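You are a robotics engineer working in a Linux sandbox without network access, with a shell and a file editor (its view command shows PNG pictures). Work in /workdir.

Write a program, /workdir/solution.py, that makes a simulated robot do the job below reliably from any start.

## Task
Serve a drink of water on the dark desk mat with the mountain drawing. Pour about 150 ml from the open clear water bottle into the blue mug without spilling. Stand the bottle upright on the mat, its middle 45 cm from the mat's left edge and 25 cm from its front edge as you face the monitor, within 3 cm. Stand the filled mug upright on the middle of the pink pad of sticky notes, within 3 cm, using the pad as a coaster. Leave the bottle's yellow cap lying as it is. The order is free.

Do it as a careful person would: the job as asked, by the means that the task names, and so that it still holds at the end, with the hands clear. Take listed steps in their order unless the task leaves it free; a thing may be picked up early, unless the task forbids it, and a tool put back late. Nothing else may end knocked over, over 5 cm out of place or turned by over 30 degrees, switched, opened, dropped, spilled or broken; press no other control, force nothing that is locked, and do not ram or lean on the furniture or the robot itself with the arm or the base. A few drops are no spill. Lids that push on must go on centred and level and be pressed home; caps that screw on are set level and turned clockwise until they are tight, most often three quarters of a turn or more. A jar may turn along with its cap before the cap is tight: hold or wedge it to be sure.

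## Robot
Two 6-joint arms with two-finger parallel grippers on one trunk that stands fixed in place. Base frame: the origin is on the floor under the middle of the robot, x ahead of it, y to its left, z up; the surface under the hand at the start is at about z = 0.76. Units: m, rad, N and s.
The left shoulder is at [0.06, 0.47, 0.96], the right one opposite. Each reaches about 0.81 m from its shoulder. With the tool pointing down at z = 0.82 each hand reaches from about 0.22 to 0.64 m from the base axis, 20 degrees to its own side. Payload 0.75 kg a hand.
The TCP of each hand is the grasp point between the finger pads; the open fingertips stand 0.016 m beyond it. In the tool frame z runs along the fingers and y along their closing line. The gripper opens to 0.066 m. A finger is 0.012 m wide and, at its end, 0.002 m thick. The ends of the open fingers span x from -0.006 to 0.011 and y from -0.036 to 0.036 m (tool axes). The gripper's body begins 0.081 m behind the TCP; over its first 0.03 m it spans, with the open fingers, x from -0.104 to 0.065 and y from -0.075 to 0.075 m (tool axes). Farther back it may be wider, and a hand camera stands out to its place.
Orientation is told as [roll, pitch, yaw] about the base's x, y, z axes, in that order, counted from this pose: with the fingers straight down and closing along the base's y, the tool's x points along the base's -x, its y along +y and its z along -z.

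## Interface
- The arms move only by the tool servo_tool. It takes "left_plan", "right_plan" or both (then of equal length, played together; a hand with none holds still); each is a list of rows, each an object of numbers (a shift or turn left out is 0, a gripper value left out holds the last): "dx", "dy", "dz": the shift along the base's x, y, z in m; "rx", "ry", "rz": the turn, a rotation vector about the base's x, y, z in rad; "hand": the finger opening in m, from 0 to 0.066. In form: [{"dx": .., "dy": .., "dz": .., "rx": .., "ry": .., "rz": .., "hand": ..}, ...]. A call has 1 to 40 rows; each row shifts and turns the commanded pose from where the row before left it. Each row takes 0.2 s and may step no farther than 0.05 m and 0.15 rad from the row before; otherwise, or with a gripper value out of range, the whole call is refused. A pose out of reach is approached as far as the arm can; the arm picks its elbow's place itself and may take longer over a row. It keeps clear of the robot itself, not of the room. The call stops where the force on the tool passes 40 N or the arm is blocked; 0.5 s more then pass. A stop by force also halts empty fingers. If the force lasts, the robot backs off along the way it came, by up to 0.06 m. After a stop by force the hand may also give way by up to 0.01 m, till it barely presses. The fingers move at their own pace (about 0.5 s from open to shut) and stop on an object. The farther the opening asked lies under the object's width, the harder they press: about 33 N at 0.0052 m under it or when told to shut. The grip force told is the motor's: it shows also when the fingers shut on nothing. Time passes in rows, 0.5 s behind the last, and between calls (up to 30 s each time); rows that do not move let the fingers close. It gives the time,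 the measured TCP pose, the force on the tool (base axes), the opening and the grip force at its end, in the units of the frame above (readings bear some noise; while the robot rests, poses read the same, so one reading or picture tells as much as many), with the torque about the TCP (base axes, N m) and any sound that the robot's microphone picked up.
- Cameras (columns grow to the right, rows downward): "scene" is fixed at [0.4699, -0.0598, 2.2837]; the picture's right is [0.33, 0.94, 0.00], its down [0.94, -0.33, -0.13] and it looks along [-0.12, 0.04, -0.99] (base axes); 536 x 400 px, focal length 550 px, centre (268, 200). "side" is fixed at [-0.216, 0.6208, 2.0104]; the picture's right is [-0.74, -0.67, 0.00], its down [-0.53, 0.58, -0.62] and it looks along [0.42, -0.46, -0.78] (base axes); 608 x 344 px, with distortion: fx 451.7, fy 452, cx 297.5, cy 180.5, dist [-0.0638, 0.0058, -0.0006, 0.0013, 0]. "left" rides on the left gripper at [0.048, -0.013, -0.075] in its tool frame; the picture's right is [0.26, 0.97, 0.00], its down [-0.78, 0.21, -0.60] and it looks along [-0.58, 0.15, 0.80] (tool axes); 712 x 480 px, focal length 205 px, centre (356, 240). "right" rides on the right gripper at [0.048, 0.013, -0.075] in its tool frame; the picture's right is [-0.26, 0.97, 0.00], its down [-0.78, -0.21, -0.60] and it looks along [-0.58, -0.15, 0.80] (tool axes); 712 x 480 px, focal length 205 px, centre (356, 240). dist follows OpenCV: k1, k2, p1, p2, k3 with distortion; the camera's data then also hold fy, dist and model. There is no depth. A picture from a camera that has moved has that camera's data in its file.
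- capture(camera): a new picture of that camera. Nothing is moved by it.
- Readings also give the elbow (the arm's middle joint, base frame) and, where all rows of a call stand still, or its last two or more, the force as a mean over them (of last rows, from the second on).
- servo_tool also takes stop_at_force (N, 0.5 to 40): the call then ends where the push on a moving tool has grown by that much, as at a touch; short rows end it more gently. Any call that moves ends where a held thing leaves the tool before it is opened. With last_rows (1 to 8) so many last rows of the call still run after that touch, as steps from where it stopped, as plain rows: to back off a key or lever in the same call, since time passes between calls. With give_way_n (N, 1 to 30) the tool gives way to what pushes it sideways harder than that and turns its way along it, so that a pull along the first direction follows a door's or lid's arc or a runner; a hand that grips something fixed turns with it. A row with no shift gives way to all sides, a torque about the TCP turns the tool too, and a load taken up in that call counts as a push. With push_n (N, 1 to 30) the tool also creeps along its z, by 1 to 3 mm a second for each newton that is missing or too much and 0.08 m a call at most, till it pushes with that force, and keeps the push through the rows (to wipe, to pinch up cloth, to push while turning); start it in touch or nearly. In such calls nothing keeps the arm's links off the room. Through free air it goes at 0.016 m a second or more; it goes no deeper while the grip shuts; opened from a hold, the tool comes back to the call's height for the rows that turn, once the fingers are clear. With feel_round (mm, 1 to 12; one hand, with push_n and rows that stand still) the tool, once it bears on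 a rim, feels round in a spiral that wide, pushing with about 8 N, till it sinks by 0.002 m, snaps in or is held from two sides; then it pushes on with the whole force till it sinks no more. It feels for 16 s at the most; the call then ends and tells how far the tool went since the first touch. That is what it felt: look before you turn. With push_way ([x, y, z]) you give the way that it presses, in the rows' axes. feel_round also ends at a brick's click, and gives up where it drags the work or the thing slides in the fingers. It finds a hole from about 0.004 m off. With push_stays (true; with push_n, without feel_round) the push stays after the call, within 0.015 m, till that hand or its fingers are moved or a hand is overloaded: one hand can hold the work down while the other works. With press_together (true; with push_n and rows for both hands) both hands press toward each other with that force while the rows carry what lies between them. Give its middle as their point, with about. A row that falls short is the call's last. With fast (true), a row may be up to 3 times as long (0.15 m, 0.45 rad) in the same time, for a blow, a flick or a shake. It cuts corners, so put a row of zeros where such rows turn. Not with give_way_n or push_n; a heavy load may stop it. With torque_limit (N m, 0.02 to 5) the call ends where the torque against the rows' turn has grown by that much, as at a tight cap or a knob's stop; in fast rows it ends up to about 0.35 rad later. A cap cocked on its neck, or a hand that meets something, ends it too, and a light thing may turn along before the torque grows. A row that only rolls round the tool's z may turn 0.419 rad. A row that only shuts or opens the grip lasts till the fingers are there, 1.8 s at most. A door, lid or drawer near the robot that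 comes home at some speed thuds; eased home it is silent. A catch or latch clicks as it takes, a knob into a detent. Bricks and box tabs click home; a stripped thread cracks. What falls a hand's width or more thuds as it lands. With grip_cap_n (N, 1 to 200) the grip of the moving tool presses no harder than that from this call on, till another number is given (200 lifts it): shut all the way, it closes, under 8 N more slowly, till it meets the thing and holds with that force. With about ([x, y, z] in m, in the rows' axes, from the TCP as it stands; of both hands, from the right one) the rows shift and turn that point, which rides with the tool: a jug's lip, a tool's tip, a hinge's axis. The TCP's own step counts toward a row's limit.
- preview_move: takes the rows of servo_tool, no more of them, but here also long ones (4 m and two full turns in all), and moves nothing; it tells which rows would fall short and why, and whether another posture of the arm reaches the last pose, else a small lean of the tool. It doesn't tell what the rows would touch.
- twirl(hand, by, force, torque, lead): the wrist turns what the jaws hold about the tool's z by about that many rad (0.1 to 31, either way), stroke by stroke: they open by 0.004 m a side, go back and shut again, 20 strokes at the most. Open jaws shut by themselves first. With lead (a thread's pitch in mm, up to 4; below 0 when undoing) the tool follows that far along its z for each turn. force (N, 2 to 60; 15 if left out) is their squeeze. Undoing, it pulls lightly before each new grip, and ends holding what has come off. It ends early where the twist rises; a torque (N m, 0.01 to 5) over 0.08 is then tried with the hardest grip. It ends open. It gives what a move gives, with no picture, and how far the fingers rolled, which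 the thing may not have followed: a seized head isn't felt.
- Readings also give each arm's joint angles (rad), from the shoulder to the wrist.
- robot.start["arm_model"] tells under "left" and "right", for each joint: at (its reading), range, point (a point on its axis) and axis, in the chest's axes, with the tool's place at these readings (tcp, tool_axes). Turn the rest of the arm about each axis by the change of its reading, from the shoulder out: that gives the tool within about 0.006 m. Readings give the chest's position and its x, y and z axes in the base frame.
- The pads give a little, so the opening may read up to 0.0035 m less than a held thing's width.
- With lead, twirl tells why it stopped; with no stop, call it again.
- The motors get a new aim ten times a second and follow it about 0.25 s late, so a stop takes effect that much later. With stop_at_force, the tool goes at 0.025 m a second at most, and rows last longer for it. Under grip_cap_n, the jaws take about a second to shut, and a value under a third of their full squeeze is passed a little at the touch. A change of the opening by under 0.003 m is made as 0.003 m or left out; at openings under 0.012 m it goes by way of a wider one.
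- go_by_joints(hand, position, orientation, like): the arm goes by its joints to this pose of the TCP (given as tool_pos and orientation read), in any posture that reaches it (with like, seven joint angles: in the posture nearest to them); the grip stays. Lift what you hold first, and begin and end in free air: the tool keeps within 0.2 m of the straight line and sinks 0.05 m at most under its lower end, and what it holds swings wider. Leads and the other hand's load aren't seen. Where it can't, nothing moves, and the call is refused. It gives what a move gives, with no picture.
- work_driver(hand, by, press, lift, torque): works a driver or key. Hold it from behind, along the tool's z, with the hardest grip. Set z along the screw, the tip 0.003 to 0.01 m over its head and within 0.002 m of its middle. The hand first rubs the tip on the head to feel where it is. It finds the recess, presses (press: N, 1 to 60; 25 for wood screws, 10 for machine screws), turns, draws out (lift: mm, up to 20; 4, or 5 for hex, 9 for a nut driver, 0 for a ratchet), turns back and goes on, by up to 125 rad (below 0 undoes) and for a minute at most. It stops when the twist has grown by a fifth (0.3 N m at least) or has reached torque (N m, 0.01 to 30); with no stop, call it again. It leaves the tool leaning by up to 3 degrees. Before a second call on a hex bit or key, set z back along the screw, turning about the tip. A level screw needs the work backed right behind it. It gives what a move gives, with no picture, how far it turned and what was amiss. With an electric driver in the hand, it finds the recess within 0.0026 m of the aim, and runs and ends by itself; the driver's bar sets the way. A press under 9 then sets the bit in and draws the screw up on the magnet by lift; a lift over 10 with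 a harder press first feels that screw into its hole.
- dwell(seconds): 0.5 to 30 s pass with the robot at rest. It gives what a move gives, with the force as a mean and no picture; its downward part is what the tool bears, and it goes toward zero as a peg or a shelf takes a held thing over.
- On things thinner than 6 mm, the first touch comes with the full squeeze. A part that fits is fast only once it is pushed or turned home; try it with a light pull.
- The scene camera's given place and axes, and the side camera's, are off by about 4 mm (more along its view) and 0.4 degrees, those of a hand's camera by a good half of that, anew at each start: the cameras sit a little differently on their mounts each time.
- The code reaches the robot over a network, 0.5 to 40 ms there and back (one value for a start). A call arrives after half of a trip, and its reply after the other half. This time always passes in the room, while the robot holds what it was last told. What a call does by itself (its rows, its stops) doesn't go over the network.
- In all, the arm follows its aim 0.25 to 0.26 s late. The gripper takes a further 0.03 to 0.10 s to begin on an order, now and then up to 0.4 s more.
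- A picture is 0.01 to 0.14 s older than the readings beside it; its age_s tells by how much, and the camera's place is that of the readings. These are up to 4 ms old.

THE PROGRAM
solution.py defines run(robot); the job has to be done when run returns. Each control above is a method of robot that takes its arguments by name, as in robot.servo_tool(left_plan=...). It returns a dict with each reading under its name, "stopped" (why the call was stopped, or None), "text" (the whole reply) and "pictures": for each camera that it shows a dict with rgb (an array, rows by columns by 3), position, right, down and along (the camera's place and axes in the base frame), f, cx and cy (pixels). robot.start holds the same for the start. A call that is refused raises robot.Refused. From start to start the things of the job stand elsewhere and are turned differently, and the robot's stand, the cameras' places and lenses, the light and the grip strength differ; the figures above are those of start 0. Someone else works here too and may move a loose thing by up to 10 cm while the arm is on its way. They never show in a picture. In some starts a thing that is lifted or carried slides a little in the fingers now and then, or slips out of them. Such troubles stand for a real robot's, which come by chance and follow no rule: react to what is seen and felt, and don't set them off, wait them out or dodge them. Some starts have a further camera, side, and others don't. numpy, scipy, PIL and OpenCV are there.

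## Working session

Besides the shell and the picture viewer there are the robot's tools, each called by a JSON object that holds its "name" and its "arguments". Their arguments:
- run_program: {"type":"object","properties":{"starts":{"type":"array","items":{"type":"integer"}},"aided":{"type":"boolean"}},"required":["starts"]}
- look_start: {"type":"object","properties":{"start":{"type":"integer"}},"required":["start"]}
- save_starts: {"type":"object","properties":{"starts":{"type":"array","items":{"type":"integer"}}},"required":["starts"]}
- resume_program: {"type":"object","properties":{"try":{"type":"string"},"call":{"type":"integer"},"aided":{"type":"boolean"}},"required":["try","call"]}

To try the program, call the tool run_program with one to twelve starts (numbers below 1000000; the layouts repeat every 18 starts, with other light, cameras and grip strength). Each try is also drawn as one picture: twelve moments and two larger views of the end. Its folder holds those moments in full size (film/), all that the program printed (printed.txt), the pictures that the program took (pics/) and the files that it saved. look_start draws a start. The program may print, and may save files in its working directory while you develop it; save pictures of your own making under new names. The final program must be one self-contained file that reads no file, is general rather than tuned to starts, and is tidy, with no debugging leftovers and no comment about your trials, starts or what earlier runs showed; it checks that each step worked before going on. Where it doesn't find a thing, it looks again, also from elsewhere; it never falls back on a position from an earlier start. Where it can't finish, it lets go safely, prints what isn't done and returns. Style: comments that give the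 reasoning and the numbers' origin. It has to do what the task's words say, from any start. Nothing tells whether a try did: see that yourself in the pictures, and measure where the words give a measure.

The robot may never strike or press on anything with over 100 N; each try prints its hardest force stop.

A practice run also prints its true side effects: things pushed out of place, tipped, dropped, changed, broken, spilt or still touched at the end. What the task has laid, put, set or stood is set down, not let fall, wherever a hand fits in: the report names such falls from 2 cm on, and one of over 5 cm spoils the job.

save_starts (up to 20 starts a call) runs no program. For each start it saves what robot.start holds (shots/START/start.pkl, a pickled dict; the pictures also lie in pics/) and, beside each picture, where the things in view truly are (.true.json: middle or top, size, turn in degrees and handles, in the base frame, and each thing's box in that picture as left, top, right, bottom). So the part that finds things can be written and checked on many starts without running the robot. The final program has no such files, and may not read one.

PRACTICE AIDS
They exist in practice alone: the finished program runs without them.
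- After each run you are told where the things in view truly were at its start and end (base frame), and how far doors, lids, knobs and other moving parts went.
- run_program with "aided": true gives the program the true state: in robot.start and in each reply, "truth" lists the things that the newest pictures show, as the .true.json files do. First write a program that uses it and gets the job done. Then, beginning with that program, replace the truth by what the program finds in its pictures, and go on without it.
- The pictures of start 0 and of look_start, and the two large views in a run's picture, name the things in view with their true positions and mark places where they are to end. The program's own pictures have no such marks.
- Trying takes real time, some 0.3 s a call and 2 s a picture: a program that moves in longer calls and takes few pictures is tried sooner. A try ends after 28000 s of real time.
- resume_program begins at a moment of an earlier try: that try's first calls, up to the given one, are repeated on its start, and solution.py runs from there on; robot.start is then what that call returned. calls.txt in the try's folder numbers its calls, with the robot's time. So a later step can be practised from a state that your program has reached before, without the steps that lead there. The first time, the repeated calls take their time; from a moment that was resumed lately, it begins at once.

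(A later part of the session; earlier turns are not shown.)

```bash
cd /workdir && sed -n 361,700p src/p3_job.py; cat dev/trace.py
```

```text
                              for slid in (0.0, 0.013, 0.028)), key=itemgetter(1))
        if quality > limit:
            arm.grip = Grip.seen(name, thing, arm.pose)

    # Getting about ---------------------------------------------------------------------------
    def route(self, arm, goal):
        """A way round the things and the other arm. A load stays level, at its height."""
        other = self.left if arm is self.right else self.right
        others = arm_balls(other.hand, other.joints + other.offsets, other.width)
        ends = np.array([arm.stance, goal])
        straight = bearing(ends[:, :3] - SHOULDER[arm.hand])
        ends[:, 3] = straight + wrap(ends[:, 3] - straight)
        spread = (0.05, 0.05, 0, 0.2, 0, 0) if arm.grip else (0.04, 0.04, 0.05, 0.15, 0.1, 0)

        def room_at(stances):
            return self.desk.room(arm.hand, arm.wrist, stances, arm.width, arm.grip, others=others)

        return plan_route(room_at, ends[0], ends[1], spread)

    def way_to(self, arm, goal):
        way = self.route(arm, goal)
        if way is None:
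            raise Setback(f"there is no way for the {arm.hand} hand")
        return way

    def travel(self, arm, goal):
        """Bring the empty hand there. A long way has a halt 15 cm before its end, to look at
        what lies ahead."""
        way = self.way_to(arm, goal)
        to_go = np.linalg.norm(way[:, :3] - goal[:3], axis=1)
        if to_go[0] > 0.22:
            arm.move(way[1:np.argmax(to_go < 0.15)], BRISK)
            self.keep_track()
            if arm.wrist == BENT_DOWN:
                arm.look(self.mat)
            way = self.way_to(arm, goal)
        arm.move(way[1:], BRISK)

    def carry(self, arm, foot, azimuth, even_loose=False):
        """Bring the load over this foot, with halts to look at it and at what lies ahead."""
        for _ in range(10):
            if arm.grip.loose and not even_loose:
                raise Setback(f"the {arm.grip.name} has slid in the fingers")
            here = np.r_[arm.load[0][:2], foot[2] + CARRY_HEIGHT]
            if abs(arm.load[0][2] - here[2]) > 0.008:  # it may even touch the mat
                arm.move(arm.grip.stance(here, arm.stance[3]), GENTLE)
            way = self.way_to(arm, arm.grip.stance(foot + CARRY_HEIGHT * UP, azimuth))
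            legs = 1 + int(np.linalg.norm(np.diff(way[:, :3], axis=0), axis=1).sum() / LEG)
            arm.move(way[1:1 + len(way) // legs], STEADY)
            self.keep_track()
            self.check_load(arm)
            if legs == 1:
                return
        raise Setback(f"the {arm.hand} hand does not get to the end of its way")

    def withdraw(self, arm):
        """Take the empty fingers off what they were at. They leave the bottle upward, where it
        narrows: a finger that is drawn back along its side rolls it out of place."""
        stance = arm.stance
        if arm.wrist == BENT_UP and level_distance(stance[:3], self.desk.bottle) < 0.06:
            arm.set_opening(WIDE_OPEN)
            above = np.r_[stance[:2], max(stance[2], MAT_Z + GRIP_HEIGHT + OFF_BOTTLE), stance[3:]]
            arm.move(above, GENTLE)
            arm.move(shifted(above, -OFF_BOTTLE * heading(stance[3])), STEADY)
        elif arm.wrist == BENT_DOWN and stance[2] < MAT_Z + 0.15:
            arm.set_opening(max(arm.width, MUG_OPENING))
            arm.move(np.r_[stance[:2], MAT_Z + 0.17, stance[3:]], STEADY)

    def park(self, arm):
        if not arm.resting:
            self.withdraw(arm)
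            rest = REST[arm.hand, arm.wrist]
            way = self.route(arm, rest)
            if way is None:  # straight up first; at the resting height nothing stands in the way
                arm.move(np.r_[arm.stance[:2], rest[2], arm.stance[3:]], GENTLE)
            arm.move(rest if way is None else way[1:], BRISK)

    def take_posture(self, arm, wrist):
        if arm.wrist != wrist:
            self.park(arm)
            arm.change_posture(wrist)

    def clear_hands(self):
        """Stand a load on the nearest free place, and bring both hands to rest."""
        if not (self.left.resting and self.right.resting):
            self.keep_track()
        for arm in (self.right, self.left):
            if arm.grip is not None:
                self.put_aside(arm)
            self.park(arm)

    # Picking up and setting down -------------------------------------------------------------
    def lift(self, arm):
        arm.move(shifted(arm.stance, CARRY_HEIGHT * UP), GENTLE)
        self.check_load(arm)

    def set_down(self, arm, foot, azimuth):
        """Stand the load on this foot, from just above it, and take the hand off it."""
        with suppress(Blocked):  # a load that has slid since the last look stands already
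            arm.settle(arm.grip.stance(foot + 0.009 * UP, azimuth), GENTLE)
        setattr(self.desk, arm.grip.name, foot)
        arm.lower_and_release(foot[2])
        self.withdraw(arm)

    def setting_azimuth(self, arm, foot):
        """An azimuth at which the load can be stood here and the hand taken off, or None."""
        if arm.grip.name == "bottle":
            return plan_bottle_azimuth(self.desk, foot, arm.grip)
        azimuths, _, room = mug_room(self.desk, arm.hand, arm.grip, foot)
        twist = wrap(azimuths - arm.stance[3])
        room = np.minimum(room, handle_room(self.desk, foot, self.desk.handle + twist))
        best = best_of(room, 0.004 * np.abs(twist))
        return best and azimuths[best[0]]

    def put_aside(self, arm):
        self.check_load(arm)
        spots = list(self.desk.free_spots(arm.grip.name, arm.load[0]))
        if arm.grip.name == "bottle" and not arm.grip.loose:
            spots.insert(0, self.desk.bottle_aim)
        for foot in spots:
            azimuth = self.setting_azimuth(arm, foot)
            if azimuth is None:
                continue
            if self.route(arm, arm.grip.stance(foot + CARRY_HEIGHT * UP, azimuth)) is not None:
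                self.carry(arm, foot, azimuth, even_loose=True)
                return self.set_down(arm, foot, azimuth)
        self.set_down(arm, self.desk.footing(arm.load[0]), arm.stance[3])

    def carry_mug(self, plan):
        desk, arm = self.desk, self.arms[plan.hand]
        start, to_pad = desk.mug, stands_on(plan.target, desk.pad)
        over = lambda height: plan.grip.stance(desk.mug + height * UP, plan.taking)
        self.take_posture(arm, BENT_DOWN)
        arm.set_opening(MUG_OPENING)
        self.travel(arm, over(0.09))
        for height in (0.035, 0.0):  # at 35 mm the fingertips are level with the rim
            self.confirm_mug(arm.look(self.mat), start)
            arm.settle(over(height), STEADY)
        arm.take("mug", (desk.mug, UP))
        self.lift(arm)

        self.keep_track()
        # On the pad it stands 5 mm to the side away from its handle, so as to centre the whole.
        foot = desk.mug_aim - 0.005 * heading(plan.handle) if to_pad else plan.target
        pad = desk.pad
        self.carry(arm, foot, plan.setting)
        desk.handle = plan.handle
        if to_pad and level_distance(pad, desk.pad) > MOVED:
            raise Setback("the pad is not where it was")
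        self.set_down(arm, foot, plan.setting)
        self.mug_carried = True

    def take_bottle(self):
        desk, arm = self.desk, self.right
        start, azimuth = desk.bottle, plan_bottle_azimuth(desk, desk.bottle)
        if azimuth is None:
            raise Setback("there is no room to take the bottle")
        self.take_posture(arm, BENT_UP)
        arm.set_opening(WIDE_OPEN)
        self.travel(arm, bottle_approach(BOTTLE_GRIP, start, azimuth, 0.14))
        self.keep_track()
        if level_distance(desk.bottle, start) > MOVED:
            raise Setback("the bottle has been moved")
        self.line_up_with_bottle(azimuth)
        arm.take("bottle", self.reach_round_bottle(azimuth))
        self.lift(arm)

    def line_up_with_bottle(self, azimuth):
        """Bring the fingertips to either side of the bottle, just short of touching it. From the
        side, the mat's waves are too easily mistaken for each other, so here it is the bottle
        that tells where the hand is, and how it leans."""
        arm, foot = self.right, self.desk.bottle
        for step, back in enumerate((0.075, 0.048, 0.035, 0.034, 0.033, 0.032, 0.031)):
            seen, axis = self.sight_bottle(0.012 if step == 0 else 0.004)
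            (pos, axes), upright = arm.pose, turn(np.cross(axis, UP))
            arm.correct((foot + upright @ (pos - seen), upright @ axes), arm.joints)
            stance = bottle_approach(BOTTLE_GRIP, foot, azimuth, back)
            aside = (arm.pose[0] - stance[:3]) @ heading(azimuth + np.pi / 2)
            if step > 2 and abs(aside) < 0.001:  # what the jaws have to spare on each side
                return
            arm.move(stance, STEADY if step == 0 else GENTLE)

    def reach_round_bottle(self, azimuth):
        """Slide the fingers in, and return the bottle's pose. A finger that brushes the bottle
        rolls it on or makes it lean; aiming at its foot follows it and lets it stand up."""
        desk, arm = self.desk, self.right
        for back in (0.021, 0.010, 0.0, 0.0, 0.0, 0.0):
            arm.move(bottle_approach(BOTTLE_GRIP, desk.bottle, azimuth, back), GENTLE)
            foot, axis = self.sight_bottle(0.004)
            upright = axis[2] > np.cos(deg(1.5))  # the tilt is measured to half a degree
            desk.bottle = foot + LABEL_Z * (axis - UP) if upright else foot
            to_go = (BOTTLE_GRIP.stance(desk.bottle, azimuth)[:3] - arm.pose[0]) @ heading(azimuth)
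            if upright and to_go < 0.004:
                break
        return foot, axis

    def stand_bottle(self):
        self.keep_track()
        arm, foot = self.right, self.desk.bottle_aim
        azimuth = self.setting_azimuth(arm, foot)
        if azimuth is None:
            raise Setback("the bottle's place is not free")
        self.carry(arm, foot, azimuth)
        self.set_down(arm, foot, azimuth)

    # Pouring ---------------------------------------------------------------------------------
    def watch(self):
        """Look into the mug with the left hand. Corrects where the bottle's mouth is, and returns
        the millilitres, or None while no water line shows."""
        view, (bottle, axis) = self.left.view(), self.right.load
        foot, quality = fit_rim(view, self.desk.mug)
        if quality < RIM_SEEN or level_distance(foot, self.desk.mug) > 0.004:
            raise Setback("the mug is not where it was")  # the resting hand sees it to 1 mm
        if axis[2] < np.cos(deg(50)):
            expected = bottle + self.mouth_error
            (seen, _), quality = fit_ring(view, (expected, axis), 0.006, 0.0)
            if quality > 0.2:  # half of the correction each time averages the noise out
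                self.mouth_error += (seen - expected) / 2
        return water_in_mug(view, foot)

    def tilt_to(self, tilt, azimuth, pace=STEADY):
        tilts = np.linspace(self.tilt, tilt, 2 + int(abs(tilt - self.tilt) / deg(4)))[1:]
        self.tilt, arm = tilt, self.right
        arm.move(pouring_way(self.desk, arm.grip, azimuth, tilts, self.mouth_error), pace)

    def meter_out(self, azimuth):
        """Tilt in small steps until the drink is in the mug. Each degree lets out up to 20 ml,
        over several seconds, so the tilt is only raised while the flow is less than would bring
        the rest in 4 s."""
        levels = []
        while self.tilt < LAST_TILT:
            ml, now = self.watch(), self.right.reply["t"]
            if ml is not None:
                levels.append((now, ml))
                (then, before), self.poured = levels[-3:][0], ml
                rate = (ml - before) / (now - then) if now > then else 15.0
                # The next look is 0.8 s away; stop at the one that is nearer to the mark.
                if ml + 0.4 * max(rate, 0) >= DRINK_ML:
                    return
                step = deg(0.7) * (rate < np.clip((DRINK_ML - ml) / 4, 4, 15))
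            elif levels:  # the line has been lost: wait for it, but never tilt on blindly
                step = 0.0
                if now > levels[-1][0] + 3:
                    return
            elif self.tilt < deg(92):
                step = deg(1.5) if self.tilt < deg(76) else deg(1)
            else:  # a level bottle has given all but 150 ml, seen or not
                raise Setback("no water shows in the mug")
            self.tilt_to(self.tilt + step, azimuth)

    def pour(self, azimuth):
        """From upright to upright. The bottle has its last look before the hand nears the mug."""
        self.tilt, self.mouth_error = 0.0, np.zeros(3)
        try:
            self.tilt_to(deg(45), azimuth)
            self.check_load(self.right)
            if self.right.grip.loose:
                raise Setback("the bottle has slid in the fingers")
            self.tilt_to(FIRST_TILT, azimuth)
            self.watch()
            self.tilt_to(self.dry_tilt, azimuth)
            self.meter_out(azimuth)
            self.dry_tilt = max(self.tilt - deg(4), FIRST_TILT)
        finally:
            if self.right.grip is not None:
                self.tilt_to(self.tilt - deg(14), azimuth, BRISK)  # cuts the stream off
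                self.tilt_to(0.0, azimuth)
        self.check_load(self.right)

    def serve(self, azimuth, watching):
        desk, arm, start = self.desk, self.right, self.desk.mug
        self.left.set_opening(WIDE_OPEN)
        self.travel(self.left, watching)
        self.confirm_mug(self.left.look(self.mat), start)
        self.take_bottle()
        self.keep_track()
        self.confirm_mug(self.left.look(self.mat), start)
        upright = pouring_stance(arm.grip, desk.mug, azimuth, np.zeros(()))
        beside, _ = arm.grip.thing(pose_of(upright))
        self.carry(arm, np.r_[beside[:2], desk.mug[2]], azimuth)
        self.confirm_mug(self.left.look(self.mat), start)
        for _ in range(3):
            self.pour(azimuth)
            self.poured = self.watch() or self.poured
            print(f"The mug holds {self.poured:.0f} ml.")
            if self.poured >= ENOUGH_ML:
                break
        self.stand_bottle()

    # The order of things ---------------------------------------------------------------------
    def undone(self):
        """What is left to do, by the last survey."""
        desk = self.desk
        done = {"pour the drink": self.poured >= ENOUGH_ML,
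                "stand the bottle on its place": desk and stands_on(desk.bottle, desk.goal),
                "stand the mug on the pad": desk and stands_on(desk.mug, desk.pad)}
        return [what for what in done if not done[what]]

    def next_step(self):
        desk = self.desk
        if self.poured < ENOUGH_ML:
            # Once the mug has been carried to a place for pouring, any fair plan there will do.
            pour = plan_pour(desk)
            carry = None if pour and self.mug_carried else plan_before_pour(desk)
            if pour and carry is None:
                return self.serve(*pour[:2])
        elif not stands_on(desk.bottle, desk.goal) and bottle_can_go(desk):
            self.take_bottle()
            return self.stand_bottle()
        else:
            carry = None if stands_on(desk.mug, desk.pad) else plan_mug_to_pad(desk)
        if carry is None:
            desk.squeeze += NEEDED / 3
            raise DeadEnd("there is no room for the next step")
        self.carry_mug(carry)

    def run(self):
        dead_ends = 0
        for rounds_left in reversed(range(ROUNDS)):
            try:
                if self.desk is None:
                    self.map_desk()
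                self.clear_hands()
                self.survey()
                if not self.undone():
                    return print("Done: the drink is served.")
                if rounds_left > 1:  # the last rounds only clear the hands
                    self.next_step()
            except (Setback, self.robot.Refused) as setback:
                print(f"Setback: {setback}.")
                dead_ends += isinstance(setback, DeadEnd)
                if dead_ends == 3:
                    break
        print("Not done:", "; ".join(self.undone()) or "the final check")


def run(robot):
    Job(robot).run()


# ======== development wrapper (not part of the final file) ========
import time as _time, pickle as _pickle, traceback as _tb, builtins as _b
np.set_printoptions(precision=1, suppress=True, linewidth=220)
_OUT = None; _LOG = []; _S = dict(t=0.0, n=0, cpu=0.0)
def _w(*a):
    _OUT.write(f"[{_S['n']:3d} {_S['t']:6.1f}] " + ' '.join(str(x) for x in a) + '\n'); _OUT.flush()
def print(*a):
    _b.print(f"[{_S['n']}]", *a); _w('PRINT', *a)
def _mm(v): return np.round(np.asarray(v, float) * 1000, 1)
def _dg(v): return np.round(np.degrees(v), 1)
class _Robot:
    def __init__(s, r): s.r = r; s.start = r.start; s.Refused = r.Refused; s.truth = None
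    def __getattr__(s, name):
        def call(**kw):
            t0 = _time.time(); r = getattr(s.r, name)(**kw); _S['n'] += 1
            _S['wall_' + name] = _S.get('wall_' + name, 0) + _time.time() - t0
            if 't' in r: _S['t'] = r['t']
            if r.get('truth'): s.truth = r['truth']
            if name == 'capture':
                _S['pic'] = (_S['n'], kw['camera'], r['pictures'][kw['camera']])
                tr = {t['name']: (_mm(t['centre']).tolist(), t.get('tilt')) for t in r.get('truth') or [] if t['name'] in ('mug', 'water bottle', 'sticky notes') and 'centre' in t}
                if tr: _w('  truth', tr)
            else:
                extra = [l for l in r['text'].split('\n') if not l.startswith(('left', 'right', 'chest', 't:', 'stops so'))]
                if extra or r['stopped']: _w('  TEXT', extra, r['stopped'])
                _LOG.append(dict(kind=name, n=_S['n'], kw=kw, r={k: v for k, v in r.items() if k not in ('pictures', 'truth', 'text')}))
            return r
        return call
def _wrap(owner, name, show, before=False):
    f = owner[name] if isinstance(owner, dict) else getattr(owner, name)
    def g(*a, **k):
        if before: _w(name, show(a, None))
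        t0 = _time.process_time(); r = f(*a, **k); dt = _time.process_time() - t0
        if not before:
            try: _w(' ', name, show(a, r), f'({dt:.1f}s)' if dt > 0.25 else '')
            except Exception as e: _w(' ', name, 'show failed', repr(e))
        return r
    if isinstance(owner, dict): owner[name] = g
    else: setattr(owner, name, g)
def _keep(kind, view, **kw):
    _LOG.append(dict(kind=kind, n=_S['pic'][0], cam=_S['pic'][1], pos=view.pos, axes=view.axes, **kw)); return ''
def _err(a, r):
    arm = a[0]; pos, axes = pose_of(np.atleast_2d(a[1])[-1]); p, R = arm.pose
    return f"{arm.hand} to {_mm(pos)} err(tool) {_mm(axes.T @ (p - pos))} rot {_dg(axes.T @ turn_between(axes, R))} w {arm.width:.4f} F {arm.reply[arm.hand + '_contact_force']} sl {_mm(arm.slack).round()}"
_G = globals()
_wrap(Arm, 'move', _err)
_wrap(Arm, 'correct', lambda a, r: f"{a[0].hand} offs {_dg(a[0].offsets)} q {_dg(a[0].joints)}")
_wrap(Arm, 'find_camera', lambda a, r: f"{a[0].hand} {_mm(a[0].camera.pos)}")
_wrap(Arm, 'take', lambda a, r: f"{a[0].hand} width {a[0].width} foot(tool) {_mm(a[0].grip.foot)}")
_wrap(Arm, 'set_opening', lambda a, r: f"{a[0].hand} width {a[0].width} at {_mm(a[0].pose[0])}")
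_wrap(Arm, 'follow', lambda a, r: _LOG.append(dict(kind='follow', n=_S['n'], hand=a[0].hand, want=joints_of(a[0].hand, a[0].wrist, a[1], a[2]) - a[0].offsets, got=a[0].joints, slack=a[0].slack.copy(), outcome=r)) or (f"load {_mm(a[0].load[0])} tilt {_dg(np.arccos(a[0].load[1][2]))}" if a[0].grip else ''))
_wrap(MatMap, 'locate', lambda a, r: f"span {a[2]} " + ('FAILED' if r is None else f"{_mm(r.pos - a[1].pos)} {_dg(turn_between(a[1].axes, r.axes))}"))
_wrap(_G, 'find_mat', lambda a, r: r and f"{_mm(r[0])} {_dg(r[1])} {_mm(r[2])}")
for _n in ('find_pad', 'find_cap', 'find_bottle', 'find_mug'):
    _wrap(_G, _n, lambda a, r: f"{_mm(r[0])} q {r[1]:.2f}")
_wrap(_G, 'fit_rim', lambda a, r: f"{_mm(r[0])} q {r[1]:.2f}" + _keep('rim', a[0], start=a[1], fit=r))
_wrap(_G, 'find_handle', lambda a, r: _dg(r))
_fr0 = fit_ring
def fit_ring(*a):
    r = _fr0(*a); _S['qr'] = r[1]
    if a[2]: _w('  fit_ring', f"d {_mm(r[0][0] - a[1][0])} q {r[1]:.2f}", _keep('fit_ring', a[0], start=a[1], fit=r))
    return r
for _n in ('fit_bottle', 'fit_mug'):
    _wrap(_G, _n, lambda a, r, _n=_n: f"foot {_mm(r[0][0])} dlabel {_mm(r[0][0] - a[1][0] + .09 * (r[0][1] - a[1][1]))} lean {_dg(r[0][1][:2])} q {r[1]:.2f}" + _keep(_n, a[0], start=a[1], fit=r[0], q=r[1]))
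CLOSE_FITS = {k: (_G[f.__name__], l) for k, (f, l) in CLOSE_FITS.items()}
FINDERS = {k: (_G[f.__name__], l) for k, (f, l) in FINDERS.items()}
_wrap(Job, 'check_load', lambda a, r: f"{a[1].grip.name} height {_mm(-a[1].grip.foot @ a[1].grip.axis)} axis(tool) {_dg(a[1].grip.axis)} loose {a[1].grip.loose} foot {_mm(a[1].load[0])} tilt {_dg(np.arccos(a[1].load[1][2]))}")
_wrap(_G, 'pouring_way', lambda a, r: f"tilt {_dg(a[3][-1])} err {_mm(a[4])} raise {_mm((r - pouring_stance(a[1], a[0].mug - a[4] * np.minimum(a[3] / FIRST_TILT, 1)[:, None], a[2], a[3]))[:, 2].max())}")
_wrap(_G, 'water_in_mug', lambda a, r: f"{r}" + _keep('water', a[0], start=a[1], fit=r))
_wrap(_G, 'plan_route', lambda a, r: 'NONE' if r is None else f"room {_mm(a[0](r)[[0, -1]])} min {_mm(a[0](r).min())} len {_mm(np.linalg.norm(np.diff(r[:, :3], axis=0), axis=1).sum())}")
_wrap(Job, 'carry_mug', lambda a, r: f"{a[1].hand} pitch {_dg(a[1].grip.stance(np.zeros(3), 0.)[4])} side {np.sign(a[1].grip.foot[1])} az {_dg(a[1].taking)}->{_dg(a[1].setting)} to {_mm(a[1].target)} merit {_mm(a[1].merit)}", True)
_wrap(Job, 'serve', lambda a, r: f"az {_dg(a[1])} watch {_mm(a[2][:3])} {_dg(a[2][3:])}", True)
for _n in ('survey', 'take_bottle', 'stand_bottle', 'pour', 'put_aside', 'lift', 'set_down', 'park', 'keep_track', 'travel', 'carry'):
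    _wrap(Job, _n, lambda a, r: '-----', True)
def run(robot):
    global _OUT
    _OUT = open('out.txt', 'w'); t0 = _time.time(); r = _Robot(robot); job = None
    try:
        job = Job(r); job.run()
        d = job.desk; _b.print('bottle-goal', _mm(d.bottle - d.goal), 'mug-pad', _mm(d.mug - d.pad))
    except Exception:
        _w(_tb.format_exc()); raise
    finally:
        _w('wall', _time.time() - t0, 'cpu', _time.process_time(), {k: round(v) for k, v in _S.items() if k.startswith('wall')})
        _pickle.dump(_LOG, open('log.pkl', 'wb'))
```

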